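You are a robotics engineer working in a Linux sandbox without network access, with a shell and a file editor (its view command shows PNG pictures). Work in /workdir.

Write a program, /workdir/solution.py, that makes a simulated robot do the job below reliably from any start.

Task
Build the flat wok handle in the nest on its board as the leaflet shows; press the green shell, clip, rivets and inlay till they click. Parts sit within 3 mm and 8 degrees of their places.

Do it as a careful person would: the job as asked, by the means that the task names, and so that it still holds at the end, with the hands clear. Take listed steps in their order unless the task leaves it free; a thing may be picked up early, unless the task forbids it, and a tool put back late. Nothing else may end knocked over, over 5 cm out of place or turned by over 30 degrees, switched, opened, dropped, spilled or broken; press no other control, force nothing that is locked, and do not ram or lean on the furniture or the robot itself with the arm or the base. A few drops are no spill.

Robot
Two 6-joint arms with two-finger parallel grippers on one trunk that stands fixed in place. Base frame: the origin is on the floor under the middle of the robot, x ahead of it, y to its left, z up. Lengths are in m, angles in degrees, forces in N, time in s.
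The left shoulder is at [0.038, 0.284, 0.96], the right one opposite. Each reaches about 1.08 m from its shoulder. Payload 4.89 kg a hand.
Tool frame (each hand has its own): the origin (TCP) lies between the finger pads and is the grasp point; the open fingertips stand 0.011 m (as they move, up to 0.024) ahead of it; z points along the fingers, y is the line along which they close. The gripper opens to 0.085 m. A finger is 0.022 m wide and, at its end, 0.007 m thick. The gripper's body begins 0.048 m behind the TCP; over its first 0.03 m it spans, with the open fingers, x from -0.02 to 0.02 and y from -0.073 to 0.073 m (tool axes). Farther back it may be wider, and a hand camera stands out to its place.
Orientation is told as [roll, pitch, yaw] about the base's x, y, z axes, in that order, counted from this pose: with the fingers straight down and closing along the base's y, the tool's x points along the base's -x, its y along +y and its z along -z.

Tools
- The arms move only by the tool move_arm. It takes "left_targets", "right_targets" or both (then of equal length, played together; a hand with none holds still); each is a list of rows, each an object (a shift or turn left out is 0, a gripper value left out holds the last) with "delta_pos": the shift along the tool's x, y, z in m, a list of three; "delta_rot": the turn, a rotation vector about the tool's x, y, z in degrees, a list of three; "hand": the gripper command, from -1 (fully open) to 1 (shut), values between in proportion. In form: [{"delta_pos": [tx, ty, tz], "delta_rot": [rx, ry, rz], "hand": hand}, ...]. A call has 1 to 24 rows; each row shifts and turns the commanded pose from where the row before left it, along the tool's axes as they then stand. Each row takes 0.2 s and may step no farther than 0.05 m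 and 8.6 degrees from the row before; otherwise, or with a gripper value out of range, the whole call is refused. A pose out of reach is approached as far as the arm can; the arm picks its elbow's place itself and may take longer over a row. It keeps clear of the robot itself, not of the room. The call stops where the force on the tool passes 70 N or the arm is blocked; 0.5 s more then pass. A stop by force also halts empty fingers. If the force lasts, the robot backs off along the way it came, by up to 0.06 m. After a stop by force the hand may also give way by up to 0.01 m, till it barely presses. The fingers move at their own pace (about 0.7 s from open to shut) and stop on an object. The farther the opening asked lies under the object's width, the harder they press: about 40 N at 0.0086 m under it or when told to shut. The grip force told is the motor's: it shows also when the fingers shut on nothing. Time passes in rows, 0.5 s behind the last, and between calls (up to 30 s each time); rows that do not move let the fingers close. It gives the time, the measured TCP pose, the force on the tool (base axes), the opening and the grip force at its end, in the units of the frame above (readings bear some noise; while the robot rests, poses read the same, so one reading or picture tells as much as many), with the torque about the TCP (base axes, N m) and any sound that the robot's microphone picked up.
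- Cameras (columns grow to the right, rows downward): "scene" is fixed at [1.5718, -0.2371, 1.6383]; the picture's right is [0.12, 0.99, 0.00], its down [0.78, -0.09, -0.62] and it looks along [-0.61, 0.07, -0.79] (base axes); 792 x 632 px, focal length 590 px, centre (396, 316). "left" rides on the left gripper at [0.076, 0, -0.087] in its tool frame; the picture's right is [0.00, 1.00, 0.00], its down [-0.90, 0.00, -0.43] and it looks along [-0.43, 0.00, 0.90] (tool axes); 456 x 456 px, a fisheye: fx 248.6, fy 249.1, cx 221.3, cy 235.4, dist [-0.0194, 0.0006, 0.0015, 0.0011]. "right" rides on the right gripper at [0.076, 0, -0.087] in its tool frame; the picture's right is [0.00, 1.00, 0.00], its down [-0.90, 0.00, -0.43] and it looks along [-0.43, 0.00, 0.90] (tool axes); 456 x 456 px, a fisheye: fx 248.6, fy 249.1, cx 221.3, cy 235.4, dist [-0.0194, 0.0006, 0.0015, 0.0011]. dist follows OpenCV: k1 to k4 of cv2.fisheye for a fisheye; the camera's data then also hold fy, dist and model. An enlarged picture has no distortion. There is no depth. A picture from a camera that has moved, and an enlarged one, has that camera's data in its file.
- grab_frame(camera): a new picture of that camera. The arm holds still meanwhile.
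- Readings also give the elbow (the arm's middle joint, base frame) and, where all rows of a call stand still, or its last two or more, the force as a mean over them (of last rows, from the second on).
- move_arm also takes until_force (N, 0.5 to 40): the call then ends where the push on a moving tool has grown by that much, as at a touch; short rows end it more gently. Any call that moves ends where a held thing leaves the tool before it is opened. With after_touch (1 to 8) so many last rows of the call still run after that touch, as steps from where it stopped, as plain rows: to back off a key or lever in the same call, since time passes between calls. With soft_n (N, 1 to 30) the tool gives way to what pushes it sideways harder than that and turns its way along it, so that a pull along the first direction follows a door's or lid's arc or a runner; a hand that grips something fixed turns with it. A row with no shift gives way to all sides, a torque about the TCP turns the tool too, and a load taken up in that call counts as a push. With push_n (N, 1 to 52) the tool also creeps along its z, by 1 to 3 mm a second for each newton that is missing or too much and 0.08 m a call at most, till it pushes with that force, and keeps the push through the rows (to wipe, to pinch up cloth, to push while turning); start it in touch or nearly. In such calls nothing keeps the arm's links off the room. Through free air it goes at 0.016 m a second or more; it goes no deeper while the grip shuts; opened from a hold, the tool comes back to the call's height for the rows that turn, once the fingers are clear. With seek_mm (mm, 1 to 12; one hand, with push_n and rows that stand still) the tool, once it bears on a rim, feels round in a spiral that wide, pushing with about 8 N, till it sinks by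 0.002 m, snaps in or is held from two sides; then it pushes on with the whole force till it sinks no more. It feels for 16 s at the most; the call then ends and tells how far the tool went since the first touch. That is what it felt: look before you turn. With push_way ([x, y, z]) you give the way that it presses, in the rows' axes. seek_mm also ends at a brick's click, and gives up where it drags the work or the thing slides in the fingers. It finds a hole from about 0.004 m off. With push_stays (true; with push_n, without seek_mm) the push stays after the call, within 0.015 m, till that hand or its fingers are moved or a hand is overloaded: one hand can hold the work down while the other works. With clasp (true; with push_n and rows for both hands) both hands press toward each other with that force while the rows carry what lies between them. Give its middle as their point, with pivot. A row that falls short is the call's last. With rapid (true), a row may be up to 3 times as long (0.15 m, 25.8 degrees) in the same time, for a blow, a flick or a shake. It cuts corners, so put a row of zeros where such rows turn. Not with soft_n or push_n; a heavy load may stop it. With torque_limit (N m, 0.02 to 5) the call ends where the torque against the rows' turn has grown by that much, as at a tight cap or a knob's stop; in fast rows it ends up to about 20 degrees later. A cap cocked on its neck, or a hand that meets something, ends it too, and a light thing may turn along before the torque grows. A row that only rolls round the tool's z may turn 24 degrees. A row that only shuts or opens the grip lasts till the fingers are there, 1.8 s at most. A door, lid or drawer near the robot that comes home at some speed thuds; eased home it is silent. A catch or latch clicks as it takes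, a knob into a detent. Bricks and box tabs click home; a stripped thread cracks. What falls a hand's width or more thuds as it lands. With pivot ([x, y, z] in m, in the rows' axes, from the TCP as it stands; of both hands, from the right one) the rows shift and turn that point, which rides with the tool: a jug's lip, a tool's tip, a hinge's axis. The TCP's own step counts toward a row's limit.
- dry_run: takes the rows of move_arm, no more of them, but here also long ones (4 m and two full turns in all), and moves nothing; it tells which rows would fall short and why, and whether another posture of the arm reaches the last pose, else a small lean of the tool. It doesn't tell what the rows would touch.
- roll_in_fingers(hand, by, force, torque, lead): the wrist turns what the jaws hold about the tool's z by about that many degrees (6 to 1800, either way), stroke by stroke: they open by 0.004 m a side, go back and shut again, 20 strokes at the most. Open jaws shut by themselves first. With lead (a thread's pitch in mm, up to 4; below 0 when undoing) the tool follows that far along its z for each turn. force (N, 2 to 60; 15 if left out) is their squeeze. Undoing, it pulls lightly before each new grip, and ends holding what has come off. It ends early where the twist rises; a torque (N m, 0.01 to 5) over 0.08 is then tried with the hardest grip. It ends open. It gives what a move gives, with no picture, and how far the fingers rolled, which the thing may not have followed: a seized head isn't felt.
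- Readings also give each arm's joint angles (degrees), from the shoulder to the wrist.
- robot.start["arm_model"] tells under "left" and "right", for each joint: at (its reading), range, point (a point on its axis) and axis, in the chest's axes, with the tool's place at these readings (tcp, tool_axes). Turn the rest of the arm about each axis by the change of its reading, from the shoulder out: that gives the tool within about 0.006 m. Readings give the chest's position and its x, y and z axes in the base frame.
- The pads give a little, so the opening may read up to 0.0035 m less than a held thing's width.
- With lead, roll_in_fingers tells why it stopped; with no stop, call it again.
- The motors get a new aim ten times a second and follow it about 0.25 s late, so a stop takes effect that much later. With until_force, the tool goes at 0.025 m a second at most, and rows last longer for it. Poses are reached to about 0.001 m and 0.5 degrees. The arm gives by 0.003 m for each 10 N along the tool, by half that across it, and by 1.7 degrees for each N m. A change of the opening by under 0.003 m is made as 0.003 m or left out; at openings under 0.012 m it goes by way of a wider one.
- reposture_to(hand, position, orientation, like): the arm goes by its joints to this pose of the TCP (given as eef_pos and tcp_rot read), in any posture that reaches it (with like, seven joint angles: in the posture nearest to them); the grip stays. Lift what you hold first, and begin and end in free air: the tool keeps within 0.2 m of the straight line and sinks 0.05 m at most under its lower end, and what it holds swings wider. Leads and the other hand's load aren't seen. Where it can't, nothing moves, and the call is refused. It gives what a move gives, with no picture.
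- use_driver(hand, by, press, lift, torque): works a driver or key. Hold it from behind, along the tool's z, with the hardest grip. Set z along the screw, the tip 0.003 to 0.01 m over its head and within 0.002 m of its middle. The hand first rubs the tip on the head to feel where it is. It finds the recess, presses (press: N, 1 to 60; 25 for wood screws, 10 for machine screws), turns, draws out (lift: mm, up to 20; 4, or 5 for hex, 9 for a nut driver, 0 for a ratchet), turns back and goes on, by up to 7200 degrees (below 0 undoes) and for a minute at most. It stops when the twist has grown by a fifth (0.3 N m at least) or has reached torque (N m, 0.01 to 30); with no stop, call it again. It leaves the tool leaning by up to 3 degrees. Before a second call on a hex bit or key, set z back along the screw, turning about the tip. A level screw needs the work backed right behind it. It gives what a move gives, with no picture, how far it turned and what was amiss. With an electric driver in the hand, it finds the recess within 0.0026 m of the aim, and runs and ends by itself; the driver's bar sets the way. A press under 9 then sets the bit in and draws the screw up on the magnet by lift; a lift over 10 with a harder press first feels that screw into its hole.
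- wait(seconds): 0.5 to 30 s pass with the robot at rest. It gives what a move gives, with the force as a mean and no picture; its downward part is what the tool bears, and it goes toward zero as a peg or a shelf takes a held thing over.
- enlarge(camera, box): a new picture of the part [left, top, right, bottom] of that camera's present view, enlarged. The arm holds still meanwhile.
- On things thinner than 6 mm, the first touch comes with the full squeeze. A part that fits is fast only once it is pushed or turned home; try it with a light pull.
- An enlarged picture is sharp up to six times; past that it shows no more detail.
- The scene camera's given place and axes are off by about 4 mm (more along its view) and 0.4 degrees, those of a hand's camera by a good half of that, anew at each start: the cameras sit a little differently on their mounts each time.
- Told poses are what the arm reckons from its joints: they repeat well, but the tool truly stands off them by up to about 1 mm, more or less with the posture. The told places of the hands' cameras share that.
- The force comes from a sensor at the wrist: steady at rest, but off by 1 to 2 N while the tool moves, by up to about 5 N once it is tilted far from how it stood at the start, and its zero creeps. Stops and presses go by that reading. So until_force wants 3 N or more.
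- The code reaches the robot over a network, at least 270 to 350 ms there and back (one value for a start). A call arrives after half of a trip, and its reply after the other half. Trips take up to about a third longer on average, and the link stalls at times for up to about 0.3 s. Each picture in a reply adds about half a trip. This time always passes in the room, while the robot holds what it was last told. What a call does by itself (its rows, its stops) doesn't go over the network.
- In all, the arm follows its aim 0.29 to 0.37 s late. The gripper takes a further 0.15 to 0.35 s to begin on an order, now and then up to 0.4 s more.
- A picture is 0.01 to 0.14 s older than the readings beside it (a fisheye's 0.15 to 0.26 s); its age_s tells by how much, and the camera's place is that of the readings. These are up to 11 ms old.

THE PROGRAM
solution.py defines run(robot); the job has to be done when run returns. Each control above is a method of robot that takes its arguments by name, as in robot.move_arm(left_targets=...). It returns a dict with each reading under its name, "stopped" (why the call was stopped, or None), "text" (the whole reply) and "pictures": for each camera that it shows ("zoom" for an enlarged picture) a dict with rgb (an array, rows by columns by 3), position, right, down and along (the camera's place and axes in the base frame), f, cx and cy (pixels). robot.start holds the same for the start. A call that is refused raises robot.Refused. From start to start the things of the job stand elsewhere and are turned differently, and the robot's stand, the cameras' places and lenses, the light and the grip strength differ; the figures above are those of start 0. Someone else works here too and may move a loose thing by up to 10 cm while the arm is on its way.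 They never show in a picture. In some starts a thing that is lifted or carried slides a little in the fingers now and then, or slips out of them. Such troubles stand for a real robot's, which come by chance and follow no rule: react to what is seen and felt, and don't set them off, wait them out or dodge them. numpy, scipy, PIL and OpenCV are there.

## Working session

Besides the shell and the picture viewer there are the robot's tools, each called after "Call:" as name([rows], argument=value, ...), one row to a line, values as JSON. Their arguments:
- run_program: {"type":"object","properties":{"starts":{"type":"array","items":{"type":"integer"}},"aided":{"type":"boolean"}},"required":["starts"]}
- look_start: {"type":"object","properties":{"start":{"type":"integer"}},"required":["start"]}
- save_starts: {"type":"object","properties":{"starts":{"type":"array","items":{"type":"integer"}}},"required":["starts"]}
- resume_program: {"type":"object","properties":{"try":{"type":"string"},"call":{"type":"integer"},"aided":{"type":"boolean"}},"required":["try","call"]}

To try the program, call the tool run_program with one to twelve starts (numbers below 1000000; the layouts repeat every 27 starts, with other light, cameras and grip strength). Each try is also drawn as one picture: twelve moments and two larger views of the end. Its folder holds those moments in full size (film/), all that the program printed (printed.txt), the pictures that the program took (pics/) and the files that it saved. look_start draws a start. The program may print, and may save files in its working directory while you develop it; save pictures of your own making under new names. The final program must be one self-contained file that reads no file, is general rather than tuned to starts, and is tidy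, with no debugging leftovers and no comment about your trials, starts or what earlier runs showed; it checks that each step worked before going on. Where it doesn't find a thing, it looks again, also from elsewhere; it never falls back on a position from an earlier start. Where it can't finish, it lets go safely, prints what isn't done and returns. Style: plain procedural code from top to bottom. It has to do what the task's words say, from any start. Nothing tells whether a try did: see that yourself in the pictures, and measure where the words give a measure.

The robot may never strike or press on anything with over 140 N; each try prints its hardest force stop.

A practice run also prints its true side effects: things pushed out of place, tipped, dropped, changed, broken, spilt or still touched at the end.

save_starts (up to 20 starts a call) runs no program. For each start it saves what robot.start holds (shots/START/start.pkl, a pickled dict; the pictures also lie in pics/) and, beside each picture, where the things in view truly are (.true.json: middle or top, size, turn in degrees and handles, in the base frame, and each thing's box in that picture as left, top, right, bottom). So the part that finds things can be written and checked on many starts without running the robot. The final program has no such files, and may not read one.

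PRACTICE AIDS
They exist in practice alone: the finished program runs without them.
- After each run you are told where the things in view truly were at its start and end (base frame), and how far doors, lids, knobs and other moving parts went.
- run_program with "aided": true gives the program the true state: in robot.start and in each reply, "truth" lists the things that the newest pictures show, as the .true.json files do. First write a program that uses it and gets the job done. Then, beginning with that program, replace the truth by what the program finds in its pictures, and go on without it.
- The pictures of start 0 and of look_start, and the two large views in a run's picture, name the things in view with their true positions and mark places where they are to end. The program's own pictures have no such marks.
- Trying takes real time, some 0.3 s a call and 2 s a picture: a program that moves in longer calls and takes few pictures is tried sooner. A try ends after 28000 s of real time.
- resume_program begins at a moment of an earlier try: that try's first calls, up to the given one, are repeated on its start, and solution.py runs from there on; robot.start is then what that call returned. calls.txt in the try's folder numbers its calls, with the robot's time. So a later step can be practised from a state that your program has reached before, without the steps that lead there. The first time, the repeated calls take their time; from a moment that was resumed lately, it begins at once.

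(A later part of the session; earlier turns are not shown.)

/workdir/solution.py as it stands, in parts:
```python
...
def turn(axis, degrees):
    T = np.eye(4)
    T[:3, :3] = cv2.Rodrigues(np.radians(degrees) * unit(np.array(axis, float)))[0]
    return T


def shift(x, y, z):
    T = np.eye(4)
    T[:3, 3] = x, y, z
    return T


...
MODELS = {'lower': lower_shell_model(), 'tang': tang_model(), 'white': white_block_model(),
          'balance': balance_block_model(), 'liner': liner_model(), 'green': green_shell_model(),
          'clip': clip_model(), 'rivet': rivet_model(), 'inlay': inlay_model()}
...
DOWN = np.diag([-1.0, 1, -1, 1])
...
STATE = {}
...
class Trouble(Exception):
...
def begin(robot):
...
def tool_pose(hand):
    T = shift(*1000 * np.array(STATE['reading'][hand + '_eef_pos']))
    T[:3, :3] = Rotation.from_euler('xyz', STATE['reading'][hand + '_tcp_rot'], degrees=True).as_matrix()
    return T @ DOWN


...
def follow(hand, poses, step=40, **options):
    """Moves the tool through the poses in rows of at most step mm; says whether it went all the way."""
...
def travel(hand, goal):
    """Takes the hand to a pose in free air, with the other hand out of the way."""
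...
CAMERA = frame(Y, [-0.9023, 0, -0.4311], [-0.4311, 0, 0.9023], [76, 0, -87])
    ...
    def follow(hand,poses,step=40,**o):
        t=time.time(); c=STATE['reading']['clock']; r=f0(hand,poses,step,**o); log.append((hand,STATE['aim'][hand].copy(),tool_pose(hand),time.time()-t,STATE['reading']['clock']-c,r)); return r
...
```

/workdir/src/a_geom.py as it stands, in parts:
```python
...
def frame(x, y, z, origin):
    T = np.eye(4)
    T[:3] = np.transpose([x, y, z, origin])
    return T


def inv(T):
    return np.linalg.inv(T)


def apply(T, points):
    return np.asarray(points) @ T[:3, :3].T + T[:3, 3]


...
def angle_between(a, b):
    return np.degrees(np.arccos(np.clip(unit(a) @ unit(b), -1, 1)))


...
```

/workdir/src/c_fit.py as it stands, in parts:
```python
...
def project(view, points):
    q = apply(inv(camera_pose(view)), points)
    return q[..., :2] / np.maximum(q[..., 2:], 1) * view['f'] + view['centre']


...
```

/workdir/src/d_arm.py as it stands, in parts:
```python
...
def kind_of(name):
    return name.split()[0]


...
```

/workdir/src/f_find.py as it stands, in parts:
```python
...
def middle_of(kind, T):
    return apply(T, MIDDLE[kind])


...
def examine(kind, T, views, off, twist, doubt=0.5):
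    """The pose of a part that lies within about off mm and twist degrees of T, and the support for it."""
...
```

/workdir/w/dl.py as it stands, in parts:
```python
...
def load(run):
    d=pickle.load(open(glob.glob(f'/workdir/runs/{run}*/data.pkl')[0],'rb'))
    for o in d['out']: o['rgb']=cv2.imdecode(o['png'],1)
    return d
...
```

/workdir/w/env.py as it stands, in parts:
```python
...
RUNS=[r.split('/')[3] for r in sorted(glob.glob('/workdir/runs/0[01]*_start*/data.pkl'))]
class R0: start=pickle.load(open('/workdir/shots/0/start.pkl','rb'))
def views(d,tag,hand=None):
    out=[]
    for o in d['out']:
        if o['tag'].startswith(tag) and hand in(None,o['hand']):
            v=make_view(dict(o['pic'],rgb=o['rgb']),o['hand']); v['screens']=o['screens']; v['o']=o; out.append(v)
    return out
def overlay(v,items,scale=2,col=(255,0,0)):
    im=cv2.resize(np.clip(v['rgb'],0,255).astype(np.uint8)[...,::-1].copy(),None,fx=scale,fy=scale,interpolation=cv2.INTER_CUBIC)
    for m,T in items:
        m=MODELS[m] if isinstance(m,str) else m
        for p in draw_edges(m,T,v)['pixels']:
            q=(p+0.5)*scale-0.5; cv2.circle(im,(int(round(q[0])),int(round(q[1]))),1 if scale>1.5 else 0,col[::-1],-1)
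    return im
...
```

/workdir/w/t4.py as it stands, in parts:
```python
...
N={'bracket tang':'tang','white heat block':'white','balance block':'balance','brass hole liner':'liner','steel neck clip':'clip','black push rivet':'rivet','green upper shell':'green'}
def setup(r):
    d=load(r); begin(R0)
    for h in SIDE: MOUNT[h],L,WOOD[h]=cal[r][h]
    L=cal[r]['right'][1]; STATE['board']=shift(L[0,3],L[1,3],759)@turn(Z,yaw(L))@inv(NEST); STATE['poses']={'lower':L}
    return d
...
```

```bash
cd /workdir; head -c 9000 w/truth.txt; cat w/tr.py | head -40; cat w/sheet.py w/dl.py
```

```text
0 [ 1.5718 -0.2371  1.6383] [0.596, 0.1989, 1.0825] [0.5982, -0.3292, 1.0889] [0.0, -0.0, 0.9601] [0.0, 0.0, 0.0]
    balance block [0.59, 0.088, 0.766] [0.044, 0.027, 0.014] -129.0 0 [0.759, 0.773]
    black lower shell [0.838, -0.18, 0.766] [0.166, 0.036, 0.014] -45.0 0 [0.759, 0.773]
    black push rivet [0.733, -0.132, 0.765] [0.012, 0.012, 0.015] 77.0 94 [0.758, 0.772]
    black push rivet [0.908, -0.158, 0.765] [0.012, 0.012, 0.015] 0.0 94 [0.758, 0.772]
    bracket tang [0.715, 0.059, 0.772] [0.073, 0.047, 0.027] 22.0 0 [0.759, 0.786]
    brass hole liner [0.849, -0.116, 0.769] [0.015, 0.015, 0.02] 98.0 0 [0.759, 0.778]
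    green upper shell [0.912, -0.106, 0.767] [0.166, 0.036, 0.016] -45.0 0 [0.759, 0.775]
    red grip inlay [0.608, 0.014, 0.771] [0.07, 0.024, 0.006] -45.0 0 [0.768, 0.774]
    speckled wok [0.911, 0.273, 0.794] [0.318, 0.318, 0.088] -29.0 0 [0.75, 0.838]
    steel neck clip [0.64, -0.075, 0.762] [0.01, 0.041, 0.022] -102.0 76 [0.75, 0.774]
    white heat block [0.647, 0.123, 0.765] [0.048, 0.023, 0.012] -137.0 0 [0.759, 0.771]
    wok handle [0.708, 0.412, 0.759] [0.189, 0.047, 0.061] -39.0 13 [0.708, 0.81]
1 [ 1.696  -0.3119  1.4717] [0.6403, 0.3748, 1.022] [0.5138, -0.2236, 1.0973] [-0.0001, 0.0, 0.9599] [0.0, 0.0, 0.0]
    balance block [0.805, 0.1, 0.766] [0.044, 0.027, 0.014] -39.0 0 [0.759, 0.773]
    black push rivet [0.548, 0.09, 0.765] [0.012, 0.012, 0.015] 82.0 94 [0.758, 0.772]
    black push rivet [0.704, 0.042, 0.765] [0.012, 0.012, 0.015] -23.0 94 [0.758, 0.772]
    bracket tang [0.706, 0.171, 0.772] [0.073, 0.047, 0.027] -20.0 0 [0.759, 0.786]
    brass hole liner [0.943, 0.0, 0.769] [0.015, 0.015, 0.02] 104.0 0 [0.759, 0.778]
    green upper shell [0.931, -0.088, 0.767] [0.166, 0.036, 0.016] 130.0 0 [0.759, 0.775]
    red grip inlay [0.608, 0.085, 0.771] [0.07, 0.024, 0.006] -45.0 0 [0.768, 0.774]
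    ring-handled wok [0.671, 0.693, 0.825] [0.523, 0.318, 0.112] -23.0 3 [0.755, 0.895]
    screwdriver [0.894, 0.367, 0.773] [0.022, 0.022, 0.188] 51.0 96 [0.752, 0.794]
    speckled riveted wok [0.687, 0.683, 0.806] [0.49, 0.318, 0.112] -21.0 0 [0.75, 0.862]
    speckled wok [0.911, 0.343, 0.794] [0.318, 0.318, 0.088] -29.0 0 [0.75, 0.838]
    steel neck clip [0.754, 0.071, 0.764] [0.01, 0.041, 0.022] 107.0 90 [0.759, 0.769]
    white heat block [0.6, 0.202, 0.762] [0.048, 0.023, 0.012] 1.0 14 [0.75, 0.774]
    wok handle [0.708, 0.482, 0.759] [0.189, 0.047, 0.061] -39.0 13 [0.708, 0.81]
2 [0.6366 1.0835 1.1965] [0.5441, 0.1343, 1.1002] [0.5099, -0.2337, 1.0861] [0.0, 0.0002, 0.9601] [0.1, 0.0, 0.0]
    balance block [0.612, -0.06, 0.762] [0.044, 0.027, 0.014] -37.0 24 [0.749, 0.776]
    black lower shell [0.803, -0.145, 0.766] [0.166, 0.036, 0.014] -45.0 0 [0.759, 0.773]
    black push rivet [0.603, 0.202, 0.755] [0.012, 0.012, 0.015] 176.0 67 [0.745, 0.766]
    black push rivet [0.884, -0.141, 0.765] [0.012, 0.012, 0.015] 170.0 94 [0.758, 0.773]
    bracket tang [0.817, -0.022, 0.772] [0.073, 0.047, 0.027] 84.0 0 [0.759, 0.786]
    brass hole liner [0.634, 0.029, 0.769] [0.015, 0.015, 0.02] 91.0 0 [0.759, 0.778]
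    green upper shell [0.926, -0.119, 0.767] [0.166, 0.036, 0.016] -48.0 0 [0.759, 0.775]
    handle parts board [0.746, -0.025, 0.759] [0.5, 0.22, 0.019] -45.0 0 [0.75, 0.769]
    red grip inlay [0.573, 0.049, 0.771] [0.07, 0.024, 0.006] -45.0 0 [0.768, 0.774]
    screw [0.736, 0.367, 0.818] [0.008, 0.008, 0.015] 61.0 61 [0.811, 0.825]
    screw [0.753, 0.397, 0.818] [0.008, 0.008, 0.015] 60.0 62 [0.811, 0.825]
    steel neck clip [0.687, 0.113, 0.764] [0.01, 0.041, 0.022] -126.0 90 [0.759, 0.769]
    white heat block [0.61, 0.125, 0.765] [0.048, 0.023, 0.012] 176.0 0 [0.759, 0.771]
3 [ 0.9376 -1.195   1.1448] [0.66, 0.3265, 1.077] [0.7101, -0.2883, 1.0115] [-0.0002, -0.0001, 0.9599] [0.0, 0.0, 0.0]
    balance block [0.646, -0.016, 0.765] [0.044, 0.027, 0.014] 176.0 21 [0.749, 0.78]
    black lower shell [0.838, -0.11, 0.766] [0.166, 0.036, 0.014] -45.0 0 [0.759, 0.773]
    black push rivet [0.718, -0.101, 0.755] [0.012, 0.012, 0.015] 143.0 67 [0.746, 0.765]
    black push rivet [0.834, 0.069, 0.765] [0.012, 0.012, 0.015] 123.0 94 [0.758, 0.772]
    bracket tang [0.785, 0.099, 0.772] [0.073, 0.047, 0.027] -45.0 0 [0.759, 0.786]
    brass hole liner [0.66, 0.085, 0.769] [0.015, 0.015, 0.02] 9.0 0 [0.759, 0.778]
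    green upper shell [0.912, -0.035, 0.767] [0.166, 0.036, 0.016] -45.0 0 [0.759, 0.775]
    handle parts board [0.781, 0.011, 0.759] [0.5, 0.22, 0.019] -45.0 0 [0.75, 0.769]
    red grip inlay [0.608, 0.085, 0.771] [0.07, 0.024, 0.006] -45.0 0 [0.768, 0.774]
    ring-handled wok [0.671, 0.693, 0.825] [0.523, 0.318, 0.112] -23.0 3 [0.755, 0.895]
    screwdriver [0.894, 0.367, 0.773] [0.022, 0.022, 0.188] 51.0 96 [0.752, 0.794]
    speckled riveted wok [0.687, 0.683, 0.806] [0.49, 0.318, 0.112] -21.0 0 [0.75, 0.862]
    speckled wok [0.911, 0.343, 0.794] [0.318, 0.318, 0.088] -29.0 0 [0.75, 0.838]
    steel neck clip [0.639, 0.14, 0.764] [0.01, 0.041, 0.022] -144.0 90 [0.759, 0.769]
    white heat block [0.699, 0.159, 0.765] [0.048, 0.023, 0.012] 96.0 0 [0.759, 0.771]
    wok handle [0.708, 0.482, 0.759] [0.189, 0.047, 0.061] -39.0 13 [0.708, 0.81]
4 [0.8545 0.9987 1.6459] [0.5204, 0.2086, 1.052] [0.6198, -0.3207, 1.0292] [-0.0001, 0.0001, 0.96] [-0.1, 0.0, 0.1]
    balance block [0.92, -0.025, 0.763] [0.044, 0.027, 0.014] 3.0 15 [0.749, 0.776]
    black lower shell [0.803, -0.145, 0.766] [0.166, 0.036, 0.014] -45.0 0 [0.759, 0.773]
    black push rivet [0.499, 0.165, 0.755] [0.012, 0.012, 0.015] -94.0 67 [0.746, 0.765]
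    black push rivet [0.702, 0.104, 0.765] [0.012, 0.012, 0.015] -142.0 94 [0.758, 0.772]
    bracket tang [0.75, 0.064, 0.772] [0.073, 0.047, 0.027] -45.0 0 [0.759, 0.786]
    brass hole liner [0.737, 0.135, 0.769] [0.015, 0.015, 0.02] -86.0 0 [0.759, 0.778]
    green upper shell [0.877, -0.07, 0.767] [0.166, 0.036, 0.016] -45.0 0 [0.759, 0.775]
    handle parts board [0.746, -0.024, 0.759] [0.5, 0.22, 0.019] -45.0 0 [0.75, 0.769]
    red grip inlay [0.573, 0.05, 0.771] [0.07, 0.024, 0.006] -45.0 0 [0.768, 0.774]
    screw [0.753, 0.397, 0.818] [0.008, 0.008, 0.015] 60.0 62 [0.811, 0.825]
    steel neck clip [0.588, 0.099, 0.764] [0.01, 0.041, 0.022] 78.0 90 [0.759, 0.769]
    white heat block [0.626, -0.049, 0.765] [0.048, 0.023, 0.012] 72.0 0 [0.759, 0.771]
    wok handle [0.673, 0.447, 0.759] [0.189, 0.047, 0.061] -39.0 13 [0.708, 0.81]
5 [ 1.6769 -0.1728  1.585 ] [0.6271, 0.1783, 1.0105] [0.5685, -0.3038, 1.0921] [-0.0001, -0.0, 0.96] [0.0, -0.1, 0.0]
    balance block [0.617, 0.063, 0.765] [0.044, 0.027, 0.014] 162.0 22 [0.749, 0.782]
    black push rivet [0.737, -0.142, 0.765] [0.012, 0.012, 0.015] 82.0 94 [0.758, 0.772]
    black push rivet [0.896, -0.044, 0.765] [0.012, 0.012, 0.015] 46.0 94 [0.758, 0.772]
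    bracket tang [0.72, -0.001, 0.772] [0.073, 0.047, 0.027] 31.0 0 [0.759, 0.786]
    brass hole liner [0.907, -0.075, 0.769] [0.015, 0.015, 0.02] -46.0 0 [0.759, 0.778]
    green upper shell [0.994, -0.208, 0.767] [0.166, 0.036, 0.016] 125.0 0 [0.759, 0.775]
    handle parts board [0.817, -0.095, 0.759] [0.5, 0.22, 0.019] -45.0 0 [0.75, 0.769]
    red grip inlay [0.643, -0.021, 0.771] [0.07, 0.024, 0.006] -45.0 0 [0.768, 0.774]
    screwdriver [0.929, 0.262, 0.773] [0.022, 0.022, 0.188] 51.0 96 [0.752, 0.794]
    speckled wok [0.947, 0.237, 0.794] [0.318, 0.318, 0.088] -29.0 0 [0.75, 0.838]
    steel neck clip [0.834, -0.079, 0.764] [0.01, 0.041, 0.022] -77.0 90 [0.759, 0.769]
    white heat block [0.559, 0.019, 0.761] [0.048, 0.023, 0.012] -113.0 30 [0.75, 0.772]
    wok handle [0.744, 0.377, 0.759] [0.189, 0.047, 0.061] -39.0 13 [0.708, 0.81]
6 [ 1.0562 -0.9237  1.5323] [0.6009, 0.3707, 1.0521] [0.5763, -0.1645, 1.0621] [0.0001, 0.0001, 0.96] [0.0, 0.0, 0.0]
    balance block [0.701, -0.047, 0.766] [0.044, 0.027, 0.014] 117.0 0 [0.759, 0.773]
    black lower shell [0.803, -0.074, 0.766] [0.166, 0.036, 0.014] -45.0 0 [0.759, 0.773]
    black push rivet [0.672, 0.247, 0.765] [0.012, 0.012, 0.015] -14.0 94 [0.758, 0.773]
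    black push rivet [0.873, 0.062, 0.765] [0.012, 0.012, 0.015] 78.0 94 [0.758, 0.773]
    bracket tang [0.789, 0.092, 0.772] [0.073, 0.047, 0.027] 53.0 0 [0.759, 0.786]
    brass hole liner [0.705, 0.19, 0.769] [0.015, 0.015, 0.02] 27.0 0 [0.759, 0.778]
    green upper shell [0.877, 0.0, 0.767] [0.166, 0.036, 0.016] -45.0 0 [0.759, 0.775]
    handle parts board [0.746, 0.046, 0.759] [0.5, 0.22, 0.019] -45.0 0 [0.75, 0.769]
    red grip inlay [0.573, 0.12, 0.771] [0.07, 0.024, 0.006] -45.0 0 [0.768, 0.774]
    ring-handled wok [0.636, 0.729, 0.825] [0.523, 0.318, 0.112] -23.0 3 [0.755, 0.895]
    screwdriver [0.859, 0.403, 0.773] [0.022, 0.022, 0.188] 51.0 96 [0.752, 0.794]
    speckled riveted wok [0.651, 0.718, 0.806] [0.49, 0.318, 0.112] -21.0 0 [0.75, 0.862]
    speckled wok [0.876, 0.378, 0.794] [0.318, 0.318, 0.088] -29.0 0 [0.75, 0.838]
    steel neck clip [0.626, 0.246, 0.764] [0.01, 0.041, 0.022] 39.0 90 [0.759, 0.769]
 import pickle,cv2,numpy as np,json
names=['handle parts board','black lower shell','green upper shell','red grip inlay','bracket tang','white heat block','balance block','brass hole liner','steel neck clip','black push rivet']
D={}
other=set()
for s in range(29):
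    d=pickle.load(open(f'shots/{s}/start.pkl','rb'))
    T={}
    for c in('scene','left','right'):
        for t in json.load(open(f'shots/{s}/pics/000_{c}.true.json'))['things']:
            T[(t['name'],tuple(t.get('centre',[0])))]=t
            if t['name'] not in names: other.add(t['name'])
    D[s]=T
for n in names:
    print(n)
    for s in D:
        print('  ',s,' | '.join(f"{t['centre']} {t.get('yaw')} {t.get('tilt')}" for k,t in D[s].items() if k[0]==n))
print(other)
import sys,pickle,cv2,numpy as np
def sheet(ims,cols,out,size=None):
    ims=[cv2.resize(i,(size,size*i.shape[0]//i.shape[1]),interpolation=cv2.INTER_AREA if size<i.shape[1] else cv2.INTER_CUBIC) if size else i for i in ims]
    H=max(i.shape[0] for i in ims);W=max(i.shape[1] for i in ims)
    ims=[cv2.copyMakeBorder(i,0,H-i.shape[0],0,W-i.shape[1],0) for i in ims]
    while len(ims)%cols: ims.append(np.zeros_like(ims[0]))
    cv2.imwrite(out,np.vstack([np.hstack(ims[i:i+cols]) for i in range(0,len(ims),cols)]))
import sys,pickle,glob,cv2,numpy as np
sys.path.insert(0,'/workdir/w')
from sheet import sheet
def load(run):
    d=pickle.load(open(glob.glob(f'/workdir/runs/{run}*/data.pkl')[0],'rb'))
    for o in d['out']: o['rgb']=cv2.imdecode(o['png'],1)
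    return d
if __name__=='__main__':
    d=load(sys.argv[1])
    ims=[o['rgb'][...,::-1].copy() for o in d['out']]
    for i,o in zip(ims,d['out']): cv2.putText(i,o['tag'],(3,15),0,0.6,(0,0,255),2)
    sheet(ims[:21],7,'/workdir/w/a.png',280); sheet(ims[21:],7,'/workdir/w/b.png',280)
    print([i.shape[:2] for i in ims])
```

```bash
cd /workdir; cat > w/v1.py <<'E'
exec(open('/workdir/w/env.py').read())
d=load('010_start34')
ims=[o['rgb'][...,::-1] for o in d['out'] if o['tag'] not in('survey0','survey1','over') and o['hand']=='right' or o['tag'] not in('survey0','survey1','over','cal','fingers')]
ims=[cv2.resize(np.uint8(i),(300,300)) for i in ims][:20]
while len(ims)%5: ims.append(ims[0]*0)
cv2.imwrite('/workdir/w/a.png',np.vstack([np.hstack(ims[i:i+5]) for i in range(0,len(ims),5)]))
E
python w/v1.py
```

```text
(no output)
```

View /workdir/w/a.png

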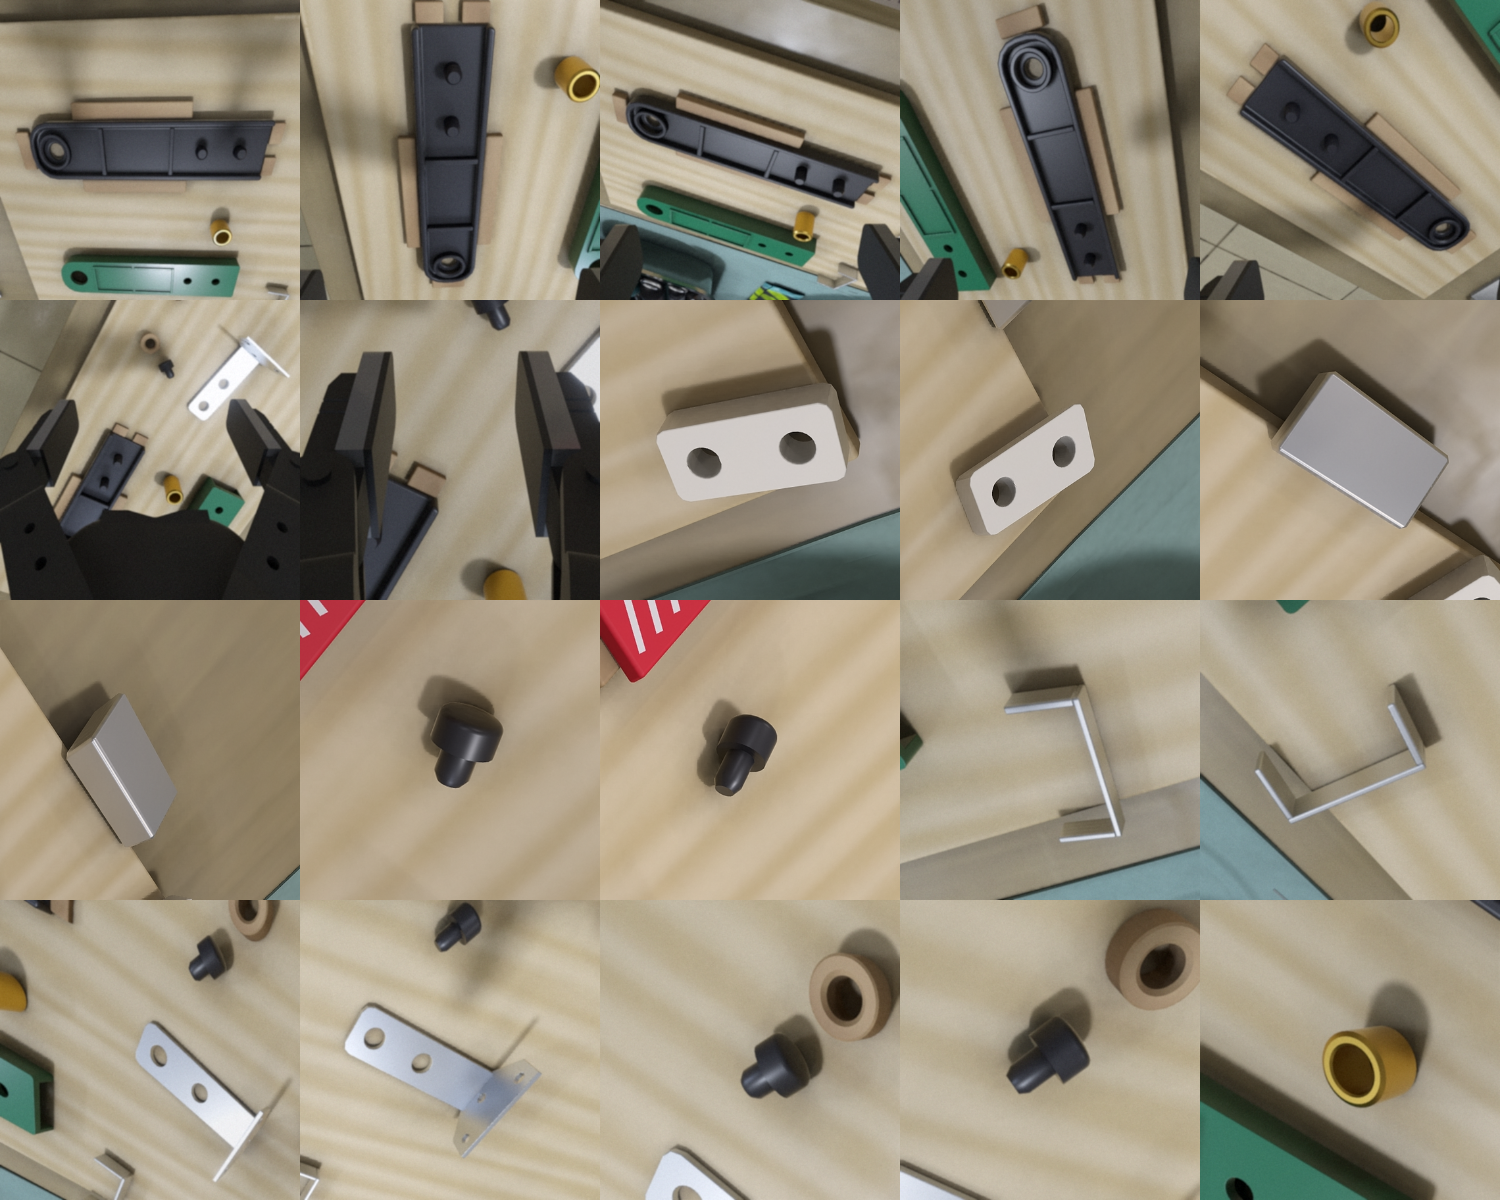

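```bash
cd /workdir; cat > w/v2.py <<'E'
exec(open('/workdir/w/env.py').read())
print({k:v for k,v in R0.start['arm_model']['right'].items() if k in('at','range')})
d=load('010_start34')
last=None
for o in d['out']:
    p=o['pic']; told=frame(p['right'],p['down'],p['along'],1000*np.array(p['position']))
    T=told@inv(CAMERA)
    if last is None or np.abs(T-last).max()>0.5:
        i=int(np.argmin([np.linalg.norm(l[1][:3,3]-T[:3,3])+50*np.abs(l[1][:3,:3]-T[:3,:3]).max() for l in d['log']])); l=d['log'][i]
        e=lambda A:Rotation.from_matrix((A@DOWN)[:3,:3]).as_euler('xyz',degrees=True)
        print(o['hand'][0],T[:3,3],e(T),'| aim',l[1][:3,3]-T[:3,3],e(l[1])-e(T),'| read',l[2][:3,3]-T[:3,3])
    last=T
E
python w/v2.py; ls runs/007_start12 runs/005_start4; head -c 1500 runs/007_start12/printed.txt
```

```text
{'at': [-4.65, 5.41, 0.0, 92.24, 97.69, 89.98, -4.67], 'range': [[-170.0, 170.0], [-95.0, 112.0], [0.0, 0.0], [2.0, 164.0], [-66.0, 273.0], [-170.0, 170.0], [-175.0, 175.0]]}
r [ 789.33 -110.6  1169.93] [-0.02 -0.02 -0.05] | aim [0.67 0.6  0.07] [0.02 0.02 0.05] | read [ 0.17  0.5  -0.13]
r [909.68 -95.67 901.28] [ -4.09 -14.36  45.44] | aim [-0.27  0.53 -0.67] [ 0.12 -0.12  0.07] | read [ 0.12  0.17 -0.58]
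r [ 851.48 -134.07  867.31] [  3.97 -14.33 -45.31] | aim [-0.57  1.01 -0.69] [-0.   -0.15 -0.2 ] | read [-0.18  0.47 -0.21]
r [ 827.3  -169.25  856.56] [-16.24 -25.52  63.53] | aim [-0.6   0.58 -0.19] [ 0.14 -0.14  0.16] | read [-0.2  -0.25 -0.26]
r [ 856.62 -165.99  866.53] [-12.97  -7.28 120.76] | aim [-0.22  0.36 -0.41] [-0.09 -0.15  0.09] | read [ 0.08 -0.01 -0.33]
r [ 858.71 -124.74  867.36] [  7.84 -13.09 -91.02] | aim [-0.24  0.95 -0.85] [-0.21  0.14  0.15] | read [ 0.59  0.24 -0.56]
r [772.72 -57.78 834.78] [  3.76  14.54 -14.76] | aim [-0.36  1.04 -0.49] [ 0.21 -0.07  0.27] | read [-0.22  0.38 -0.18]
r [ 708.49   73.02 1083.64] [ -3.98 -14.34  45.58] | aim [ 0.08  1.1  -0.12] [ 0.02 -0.14 -0.08] | read [ 0.51  0.18 -0.64]
r [ 857.2  -113.65 1089.91] [ -7.86 -12.81  60.99] | aim [ 0.13  1.43 -0.65] [ 0.22 -0.14 -0.12] | read [ 0.5  -0.55 -0.41]
l [ 893.87 -100.33  884.98] [-29.93   0.16  59.89] | aim [-0.86 -0.38  1.21] [-0.07 -0.16  0.11] | read [-0.37 -0.97  1.12]
l [ 861.29 -108.76  869.86] [ 22.18 -20.79 -49.19] | aim [-0.85 -0.26  0.86] [0.02 0.09 0.08] | read [ 0.11 -0.24  0.64]
l [ 839.1  -166.22  868.39] [-40.77 -20.67  67.59] | aim [-1.76 -0.77  0.72] [-0.12 -0.03  0.21] | read [-0.   -0.58  0.81]
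l [ 806.   -166.21  851.75] [ -4.11  14.39 134.32] | aim [-0.78 -0.73  1.14] [0.15 0.08 0.18] | read [ 0.5  -0.39  0.65]
l [ 879.19 -121.21  874.22] [ 26.41 -14.46 -93.11] | aim [-0.09 -0.84  0.31] [ 0.16 -0.02 -0.32] | read [ 0.31 -0.39  0.48]
l [780.68 -44.17 841.95] [-14.64   3.89  14.33] | aim [-0.42 -0.66  0.99] [ 0.13 -0.05  0.19] | read [ 0.32 -0.63  0.85]
l [710.15 215.36 854.26] [-10.97 -10.5   16.  ] | aim [-0.26  0.47  1.18] [ 0.24 -0.05 -0.  ] | read [ 0.15 -0.26  0.54]
l [812.54 125.44 840.87] [14.95  0.05  0.23] | aim [-0.67 -1.41  1.18] [ 0.05 -0.05 -0.23] | read [ 0.16 -0.24  0.53]
l [656.43 212.22 856.61] [13.12 -7.5  -0.95] | aim [-0.83 -0.2   0.64] [-0.05  0.07  0.1 ] | read [ 0.27 -0.32  0.49]
l [746.42 103.97 838.05] [15.07  0.03  0.11] | aim [-0.55  0.06  1.  ] [-0.07 -0.03 -0.11] | read [ 0.48 -0.07  0.45]
l [691.69  95.63 859.24] [12.93 -7.23 -0.95] | aim [-1.09 -0.61  1.01] [ 0.14 -0.2   0.1 ] | read [ 0.11 -0.13  0.26]
l [781.31 -12.43 841.3 ] [15.07 -0.08  0.03] | aim [-0.44 -0.54  0.76] [-0.07  0.08 -0.03] | read [ 0.39 -0.27  0.4 ]
r [885.54 104.87 891.95] [ -0.18 -29.79  29.95] | aim [-0.69  1.44 -0.31] [ 0.18 -0.21  0.05] | read [-0.14  0.63 -0.55]
r [910.97  43.58 880.67] [-16.03 -25.79  93.51] | aim [-0.95  1.42 -0.36] [-0.07  0.13  0.18] | read [-0.37  0.22 -0.37]
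r [739.4   96.87 869.97] [-10.78 -10.6   76.11] | aim [-0.11  1.28  0.03] [ 0.05  0.05 -0.12] | read [ 0.1  -0.07 -0.07]
r [849.19   1.04 875.03] [  0.12 -14.76  60.12] | aim [0.05 1.35 0.25] [-0.12 -0.24 -0.12] | read [-0.29  0.16  0.07]
r [712.18  52.76 863.05] [-10.84 -10.26  76.12] | aim [-0.88  1.4  -0.06] [ 0.12 -0.28 -0.13] | read [-0.28  0.44  0.05]
r [821.44 -42.88 867.79] [ -0.02 -14.91  59.93] | aim [-0.2   1.27  0.5 ] [ 0.02 -0.09  0.07] | read [ 0.26 -0.02  0.21]
r [820.76  28.89 866.88] [-10.65 -10.57  75.79] | aim [-0.47  1.27  0.11] [-0.08  0.02  0.2 ] | read [ 0.04 -0.39  0.02]
r [904.72 -73.81 862.66] [-10.6  -10.56  75.78] | aim [-0.82  1.7   0.19] [-0.13  0.02  0.21] | read [-0.22  0.31  0.14]
r [871.38  20.77 843.94] [-15.1    0.26  90.13] | aim [-0.35  1.09  0.11] [ 0.1  -0.26 -0.13] | read [-0.08 -0.07 -0.14]
r [958.6  -57.45 884.8 ] [-21.92 -20.55 108.9 ] | aim [0.26 1.36 0.09] [-0.29 -0.15  0.21] | read [ 0.1   0.25 -0.  ]
runs/005_start4:
calls.txt
film
film.png
pics
printed.txt
solution.py
views.pkl

runs/007_start12:
calls.txt
film
film.png
pics
printed.txt
solution.py
views.pkl
[  4.73846538  12.51113109  91.19121868 109.21911793  40.76842971
 -82.73237842]
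```

```bash
cd /workdir; cat > w/mk.sh <<'E'
#!/bin/bash
# usage: mk.sh [extra files]
cd /workdir; cat src/[a-z]_*.py "$@" > solution.py; python -c "import ast;ast.parse(open('solution.py').read())"; wc -l solution.py
E
chmod +x w/mk.sh; cat > w/x1.py <<'E'


def run(robot):
    begin(robot)
    np.set_printoptions(precision=2,suppress=True,linewidth=200)
    travel('right',shift(750,-150,1000)@turn(Z,-45)@DOWN)
    def seen():
        p=robot.enlarge(camera='right',box=[180,180,260,260])['pictures']['zoom']
        return frame(p['right'],p['down'],p['along'],1000*np.array(p['position']))@inv(CAMERA)
    e=lambda A:Rotation.from_matrix((A@DOWN)[:3,:3]).as_euler('xyz',degrees=True)
    A=seen(); print(A[:3,3],e(A))
    for name,M,n in(('x',shift(.25,0,0),9),('z',shift(0,0,-.25),7),('yaw',None,6)):
        for i in range(n):
            follow('right',[M@STATE['aim']['right'] if M is not None else STATE['aim']['right']@turn(Z,0.15)])
            B=seen(); print(name,i,B[:3,3]-A[:3,3],e(B)-e(A),tool_pose('right')[:3,3]-A[:3,3])
    print(STATE['reading']['text']); print([k for k in STATE['reading']])
E
w/mk.sh w/x1.py
```

```text
1038 solution.py
```

Call:
run_program(starts=[27])

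```text
start 27: the program ran to its end; ended at 44 s after 46 calls; force stops 0; side effects: none; picture: runs/011_start27/film.png
truly, at the start (base frame, m): bracket tang middle [0.715, 0.059, 0.772], turned 22.0 degrees; white heat block middle [0.647, 0.123, 0.765], turned -137.0 degrees; balance block middle [0.59, 0.088, 0.766], turned -129.0 degrees; brass hole liner middle [0.849, -0.116, 0.769], turned 98.0 degrees; green upper shell middle [0.912, -0.106, 0.767], turned -45.0 degrees; steel neck clip middle [0.64, -0.075, 0.762], turned -102.0 degrees; black push rivet middle [0.733, -0.132, 0.765], turned 77.0 degrees; black push rivet middle [0.908, -0.158, 0.765], turned 0.0 degrees; red grip inlay middle [0.608, 0.014, 0.771], turned -45.0 degrees; wok handle middle [0.708, 0.412, 0.759], turned -39.0 degrees; speckled wok middle [0.911, 0.273, 0.794], turned -29.0 degrees; screwdriver middle [0.894, 0.297, 0.773], turned 51.0 degrees; handle parts board middle [0.781, -0.06, 0.759], turned -45.0 degrees; ring-handled wok middle [0.671, 0.623, 0.825], turned -23.0 degrees; speckled riveted wok middle [0.686, 0.613, 0.806], turned -21.0 degrees; black lower shell middle [0.838, -0.18, 0.766], turned -45.0 degrees
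truly, at the end (base frame, m): bracket tang middle [0.715, 0.059, 0.772], turned 22.0 degrees; white heat block middle [0.647, 0.123, 0.765], turned -137.0 degrees; balance block middle [0.59, 0.088, 0.766], turned -129.0 degrees; brass hole liner middle [0.849, -0.116, 0.769], turned 98.0 degrees; green upper shell middle [0.912, -0.106, 0.767], turned -45.0 degrees; steel neck clip middle [0.64, -0.075, 0.762], turned -102.0 degrees; black push rivet middle [0.733, -0.132, 0.765], turned 77.0 degrees; black push rivet middle [0.908, -0.158, 0.765], turned 0.0 degrees; red grip inlay middle [0.608, 0.014, 0.771], turned -45.0 degrees; black lower shell middle [0.838, -0.18, 0.766], turned -45.0 degrees; handle parts board middle [0.781, -0.06, 0.759], turned -45.0 degrees; wok handle middle [0.708, 0.412, 0.759], turned -39.0 degrees; speckled wok middle [0.911, 0.273, 0.794], turned -29.0 degrees; screwdriver middle [0.894, 0.297, 0.773], turned 51.0 degrees; eye bolt middle [1.05, -0.017, 0.791], turned -45.0 degrees; eye bolt middle [1.079, -0.035, 0.796], turned -45.0 degrees
 [ 0.01  0.35 -0.14]
x 1 [-0.09  0.01 -0.01] [-0.01  0.    0.02] [ 0.11  0.35 -0.24]
x 2 [ 1.22 -0.16 -0.02] [-0.    0.01  0.04] [ 1.01  0.05 -0.14]
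x 3 [ 1.22 -0.16 -0.01] [-0.    0.01  0.04] [ 1.01  0.05 -0.14]
x 4 [ 1.22 -0.16 -0.  ] [-0.    0.01  0.04] [ 1.01  0.05 -0.14]
x 5 [ 1.22 -0.16 -0.01] [-0.    0.01  0.04] [ 1.01  0.05 -0.14]
x 6 [ 1.92 -0.56 -0.02] [0.01 0.01 0.02] [ 2.11 -0.25 -0.24]
x 7 [ 1.92 -0.56 -0.01] [0.01 0.01 0.02] [ 2.11 -0.15 -0.24]
x 8 [ 1.92 -0.56 -0.01] [0.01 0.01 0.02] [ 2.11 -0.15 -0.24]
z 0 [ 1.92 -0.56 -0.  ] [0.01 0.01 0.02] [ 2.11 -0.15 -0.24]
z 1 [ 1.92 -0.56 -0.01] [0.01 0.01 0.02] [ 2.11 -0.15 -0.24]
z 2 [ 2.05 -0.27 -1.1 ] [ 0.01 -0.    0.04] [ 1.81 -0.15 -1.14]
z 3 [ 2.05 -0.27 -1.1 ] [ 0.01 -0.    0.04] [ 1.81 -0.15 -1.14]
z 4 [ 2.05 -0.27 -1.1 ] [ 0.01 -0.    0.04] [ 1.81 -0.15 -1.14]
z 5 [ 2.05 -0.27 -1.1 ] [ 0.01 -0.    0.04] [ 1.81 -0.15 -1.14]
z 6 [ 2.05 -0.27 -1.09] [ 0.01 -0.01  0.04] [ 1.81 -0.15 -1.14]
yaw 0 [ 2.05 -0.27 -1.1 ] [ 0.01 -0.    0.04] [ 1.81 -0.15 -1.14]
yaw 1 [ 2.05 -0.27 -1.1 ] [ 0.01 -0.    0.04] [ 1.81 -0.15 -1.14]
yaw 2 [ 1.83 -0.52 -2.03] [-0.01  0.02 -0.47] [ 2.01 -0.25 -2.14]
yaw 3 [ 1.83 -0.52 -1.92] [-0.01  0.02 -0.47] [ 2.01 -0.25 -2.14]
yaw 4 [ 1.83 -0.52 -1.93] [-0.01  0.02 -0.47] [ 2.01 -0.25 -2.14]
yaw 5 [ 2.11 -0.27 -1.91] [ 0.02  0.01 -0.97] [ 2.01 -0.25 -2.04]
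clock: 42.9
left_eef_pos: [0.6619, 0.2376, 1.0057]
left_tcp_rot: [0.0, 0.0, 0.0]
left_wrist_force: [0.8, 0.2, 0.2]
left_moment: [-0.04, 0.1, 0.0]
left_width: 0.0851
left_grasp_force: 0.1
left_joint angles: [4.6, 19.1, 0.0, 87.7, 106.9, 90.0, 4.6]
left_elbow: [0.1978, 0.4022, 1.362]
right_eef_pos: [0.752, -0.1504, 0.998]
right_tcp_rot: [0.1, 0.2, -46.0]
right_wrist_force: [0.3, 0.1, 0.2]
right_moment: [0.01, 0.04, 0.01]
right_width: 0.0851
right_grasp_force: 0.0
right_joint angles: [10.8, 35.1, 0.0, 64.9, 99.9, 89.7, 56.8]
right_elbow: [0.2991, -0.367, 1.308]
right joints allow a turn about the tool's z of: [110.0, -230.0]
chest position: [-0.0001, 0.0001, 0.96]
chest axes: [[1.0, 0.0, 0.0], [0.0, 1.0, 0.0], [0.0, 0.0, 1.0]]
['stopped', 'text', 'clock', 'left_eef_pos', 'left_tcp_rot', 'left_wrist_force', 'left_moment', 'left_width', 'left_grasp_force', 'left_joint angles', 'left_elbow', 'right_eef_pos', 'right_tcp_rot', 'right_wrist_force', 'right_moment', 'right_width', 'right_grasp_force', 'right_joint angles', 'right_elbow', "right joints allow a turn about the tool's z of", 'chest position', 'chest axes', 'pictures']
```

```bash
cd /workdir; cat > w/t6.py <<'E'
exec(open('/workdir/w/t4.py').read().split('def work')[0])
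P=pickle.load(open('/workdir/w/poses.pkl','rb'))
def work(r):
    d=setup(r); STATE['poses']=P[r]; s=r[4:]; t0=time.time(); res={}
    allv=[v for n in N for v in views(d,n)]
    for a,b in zip(allv[::2],allv[1::2]):
        tr=a['o']['truth']; k=N[tr['name']]; c=1000*np.array(tr['centre'])
        name=min([n for n in P[r] if kind_of(n)==k],key=lambda n:np.linalg.norm(middle_of(k,P[r][n])-c))
        T0=P[r][name]
        if np.linalg.norm(middle_of(k,T0)-c)>8: T0=shift(*(c-middle_of(k,T0)))@T0
        T,sc=examine(k,T0,[a,b],4,10)
        res[name]=T
        wrong=[examine(k2,shift(*(c-middle_of(k2,P[r][n2])))@P[r][n2],[a,b],4,10)[1] for n2,k2 in((n,kind_of(n)) for n in('white','balance','clip','rivet 1','tang')) if k2!=k and k in('white','balance','clip','tang','green')][:3]
        far=examine(k,shift(9,9,0)@T0@turn(Z,40) if k not in ROUND else shift(11,9,0)@T0,[a,b],4,10)[1]
        e=middle_of(k,T)-c
        s+=f" | {k[:2]} {sc:.2f}/{max(wrong+[0]):.2f}/{far:.2f} {np.linalg.norm(e):.1f}"+(f" t{angle_between(T[:3,2],Z)-tr['tilt']:.0f}" if abs(angle_between(T[:3,2],Z)-tr['tilt'])>2.5 else '')
    print(s,round(time.time()-t0),flush=True); return res
with mp.Pool(2) as p: res=dict(zip(RUNS,p.map(work,RUNS,1)))
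pickle.dump(res,open('/workdir/w/poses2.pkl','wb'))
E
time python w/t6.py
```

```text
start27 | ta 0.74/0.11/0.02 0.4 | wh 0.89/0.33/0.03 0.6 | ba 0.54/0.28/0.02 1.0 | li 0.72/0.00/0.05 0.5 | cl 0.76/0.28/0.16 0.8 | ri 0.62/0.00/0.05 1.0 | ri 0.52/0.00/0.06 1.0 | gr 0.50/0.20/0.02 0.6 15
start9 | ta 0.53/0.02/0.04 0.8 | wh 0.58/0.04/0.04 1.1 | ba 0.56/0.06/0.00 1.6 t4 | li 0.66/0.00/0.03 0.7 | cl 0.80/0.07/0.07 0.9 | ri 0.44/0.00/0.01 1.4 | ri 0.50/0.00/0.02 1.7 | gr 0.48/0.05/0.01 1.4 15
start28 | ta 0.70/0.11/0.01 0.4 | wh 0.79/0.11/0.03 1.3 | ba 0.60/0.04/0.02 0.8 | li 0.73/0.00/0.05 1.2 | cl 0.67/0.08/0.16 0.6 | ri 0.68/0.00/0.04 1.3 | ri 0.54/0.00/0.07 0.6 | gr 0.47/0.29/0.01 1.3 15
start38 | ta 0.47/0.20/0.05 1.8 | wh 0.64/0.09/0.06 1.0 | ba 0.64/0.12/0.03 2.3 | li 0.67/0.00/0.04 1.4 | cl 0.77/0.04/0.26 1.3 | ri 0.69/0.00/0.07 0.7 | ri 0.55/0.00/0.03 1.3 | gr 0.49/0.06/0.02 0.9 17
start43 | ta 0.68/0.10/0.02 1.0 | wh 0.92/0.49/0.07 0.8 | ba 0.52/0.28/0.03 0.4 | li 0.66/0.00/0.04 0.5 | cl 0.85/0.42/0.21 0.6 | ri 0.56/0.00/0.05 0.8 | ri 0.62/0.00/0.06 0.7 | gr 0.44/0.31/0.02 0.8 13
start47 | ta 0.66/0.20/0.03 0.9 | wh 0.76/0.03/0.06 0.9 | ba 0.53/0.23/0.02 0.6 | li 0.71/0.00/0.04 0.9 | cl 0.67/0.23/0.09 1.0 | ri 0.41/0.00/0.03 0.8 | ri 0.73/0.00/0.05 1.2 | gr 0.51/0.14/0.02 1.2 14
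start52 | ta 0.56/0.15/0.03 1.2 | wh 0.84/0.06/0.05 0.1 | ba 0.58/0.05/0.01 0.6 | li 0.68/0.00/0.11 0.4 | cl 0.80/0.06/0.11 0.4 | ri 0.67/0.00/0.05 0.9 | ri 0.67/0.00/0.09 0.4 | gr 0.48/0.16/0.02 0.6 13
start29 | ta 0.79/0.02/0.04 1.1 | wh 0.79/0.07/0.04 1.6 | ba 0.63/0.25/0.02 1.7 | li 0.64/0.00/0.03 1.8 | cl 0.71/0.36/0.09 1.7 | ri 0.66/0.00/0.03 1.6 t-3 | ri 0.26/0.00/0.01 2.7 t-31 | gr 0.40/0.32/0.02 1.3 15
start31 | ta 0.63/0.03/0.03 0.5 | wh 0.80/0.06/0.05 1.4 | ba 0.57/0.11/0.01 1.0 | li 0.73/0.00/0.05 1.8 | cl 0.78/0.14/0.06 0.4 | ri 0.64/0.00/0.02 0.5 | ri 0.58/0.00/0.03 0.5 | gr 0.48/0.03/0.02 1.3 16
start32 | ta 0.63/0.05/0.01 1.5 | wh 0.80/0.08/0.04 1.3 | ba 0.59/0.07/0.08 0.8 | li 0.73/0.00/0.03 0.5 | cl 0.79/0.05/0.22 1.3 | ri 0.58/0.00/0.11 0.9 | ri 0.53/0.00/0.05 0.9 | gr 0.45/0.08/0.01 1.1 21
start33 | ta 0.76/0.07/0.02 1.5 | wh 0.73/0.37/0.07 1.2 | ba 0.51/0.24/0.02 0.8 | li 0.76/0.00/0.03 1.1 | cl 0.76/0.27/0.26 0.9 | ri 0.18/0.00/0.04 3.1 t-27 | ri 0.59/0.00/0.05 1.2 | gr 0.36/0.16/0.01 1.4 19
start34 | ta 0.67/0.21/0.02 0.7 | wh 0.83/0.33/0.10 0.3 | ba 0.15/0.25/0.04 8.1 | li 0.79/0.00/0.04 1.0 | cl 0.70/0.16/0.29 1.1 | ri 0.49/0.00/0.05 0.5 | ri 0.58/0.00/0.08 1.9 | gr 0.42/0.26/0.02 1.0 18
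start35 | ta 0.66/0.20/0.05 1.4 | wh 0.86/0.04/0.03 1.3 | ba 0.55/0.05/0.01 0.3 | li 0.75/0.00/0.04 0.9 | cl 0.75/0.07/0.29 1.3 | ri 0.59/0.00/0.01 0.4 | ri 0.56/0.00/0.05 1.0 | gr 0.46/0.16/0.02 1.0 13
start40 | ta 0.51/0.06/0.02 0.6 | wh 0.79/0.18/0.06 0.6 | ba 0.60/0.13/0.04 1.4 | li 0.66/0.00/0.02 0.6 | cl 0.65/0.14/0.11 1.7 | ri 0.71/0.00/0.06 0.6 | ri 0.34/0.00/0.10 2.9 t-27 | gr 0.41/0.02/0.01 0.8 17
start37 | ta 0.72/0.18/0.03 0.7 | wh 0.82/0.29/0.05 0.7 | ba 0.51/0.16/0.02 0.8 | li 0.68/0.00/0.03 1.0 | cl 0.83/0.10/0.11 0.5 | ri 0.33/0.00/0.03 0.4 t-20 | ri 0.59/0.00/0.04 1.2 | gr 0.37/0.07/0.01 2.6 20
start42 | ta 0.60/0.15/0.04 0.3 | wh 0.83/0.31/0.04 1.4 | ba 0.58/0.31/0.05 0.9 | li 0.78/0.00/0.04 0.5 | cl 0.70/0.07/0.07 1.6 | ri 0.74/0.00/0.04 1.4 | ri 0.65/0.00/0.04 0.8 | gr 0.46/0.02/0.01 1.0 16
start45 | ta 0.67/0.03/0.04 0.9 | wh 0.70/0.37/0.04 1.4 | ba 0.59/0.29/0.04 1.0 | li 0.65/0.00/0.02 0.7 | cl 0.84/0.39/0.26 1.0 | ri 0.45/0.00/0.02 0.5 | ri 0.60/0.00/0.08 1.3 | gr 0.46/0.17/0.02 1.5 19
start49 | ta 0.66/0.07/0.02 1.4 | wh 0.76/0.24/0.06 0.9 | ba 0.58/0.08/0.01 0.6 | li 0.77/0.00/0.02 1.1 | cl 0.67/0.27/0.08 1.2 | ri 0.55/0.00/0.06 1.2 | ri 0.49/0.00/0.03 1.2 | gr 0.47/0.13/0.01 1.1 18
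start51 | ta 0.48/0.12/0.03 1.5 | wh 0.83/0.46/0.03 1.5 | ba 0.55/0.26/0.00 1.7 t3 | li 0.66/0.00/0.04 0.9 | cl 0.83/0.07/0.21 1.8 | ri 0.65/0.00/0.02 0.5 | ri 0.68/0.00/0.04 1.1 | gr 0.44/0.14/0.02 1.6 17
real	2m42.428s
user	5m7.626s
sys	0m7.555s
```

```bash
cd /workdir; cat > w/v3.py <<'E'
exec(open('/workdir/w/t4.py').read().split('def work')[0])
P=pickle.load(open('/workdir/w/poses2.pkl','rb'))
ims=[]
for r in ('009_start27','010_start33'):
    d=setup(r)
    for v in views(d,'green'):
        T=P[r]['green']; p=project(v,apply(T,MODELS['green']['vertices'])); 
        raw=overlay(v,[],3); o=overlay(v,[('green',T)],3)
        # rotate so the shell lies level
        a,b=(project(v,apply(T,[[-90,0,10],[90,0,10]]))+.5)*3
        M=cv2.getRotationMatrix2D(tuple((a+b)/2),np.degrees(np.arctan2(*(b-a)[::-1])),1500/np.linalg.norm(b-a)); M[:,2]+=np.array([780,210])-(a+b)/2
        ims+=[cv2.warpAffine(o,M,(1560,420))]
cv2.imwrite('/workdir/w/a.png',np.vstack(ims))
E
python w/v3.py
```

```text
(no output)
```

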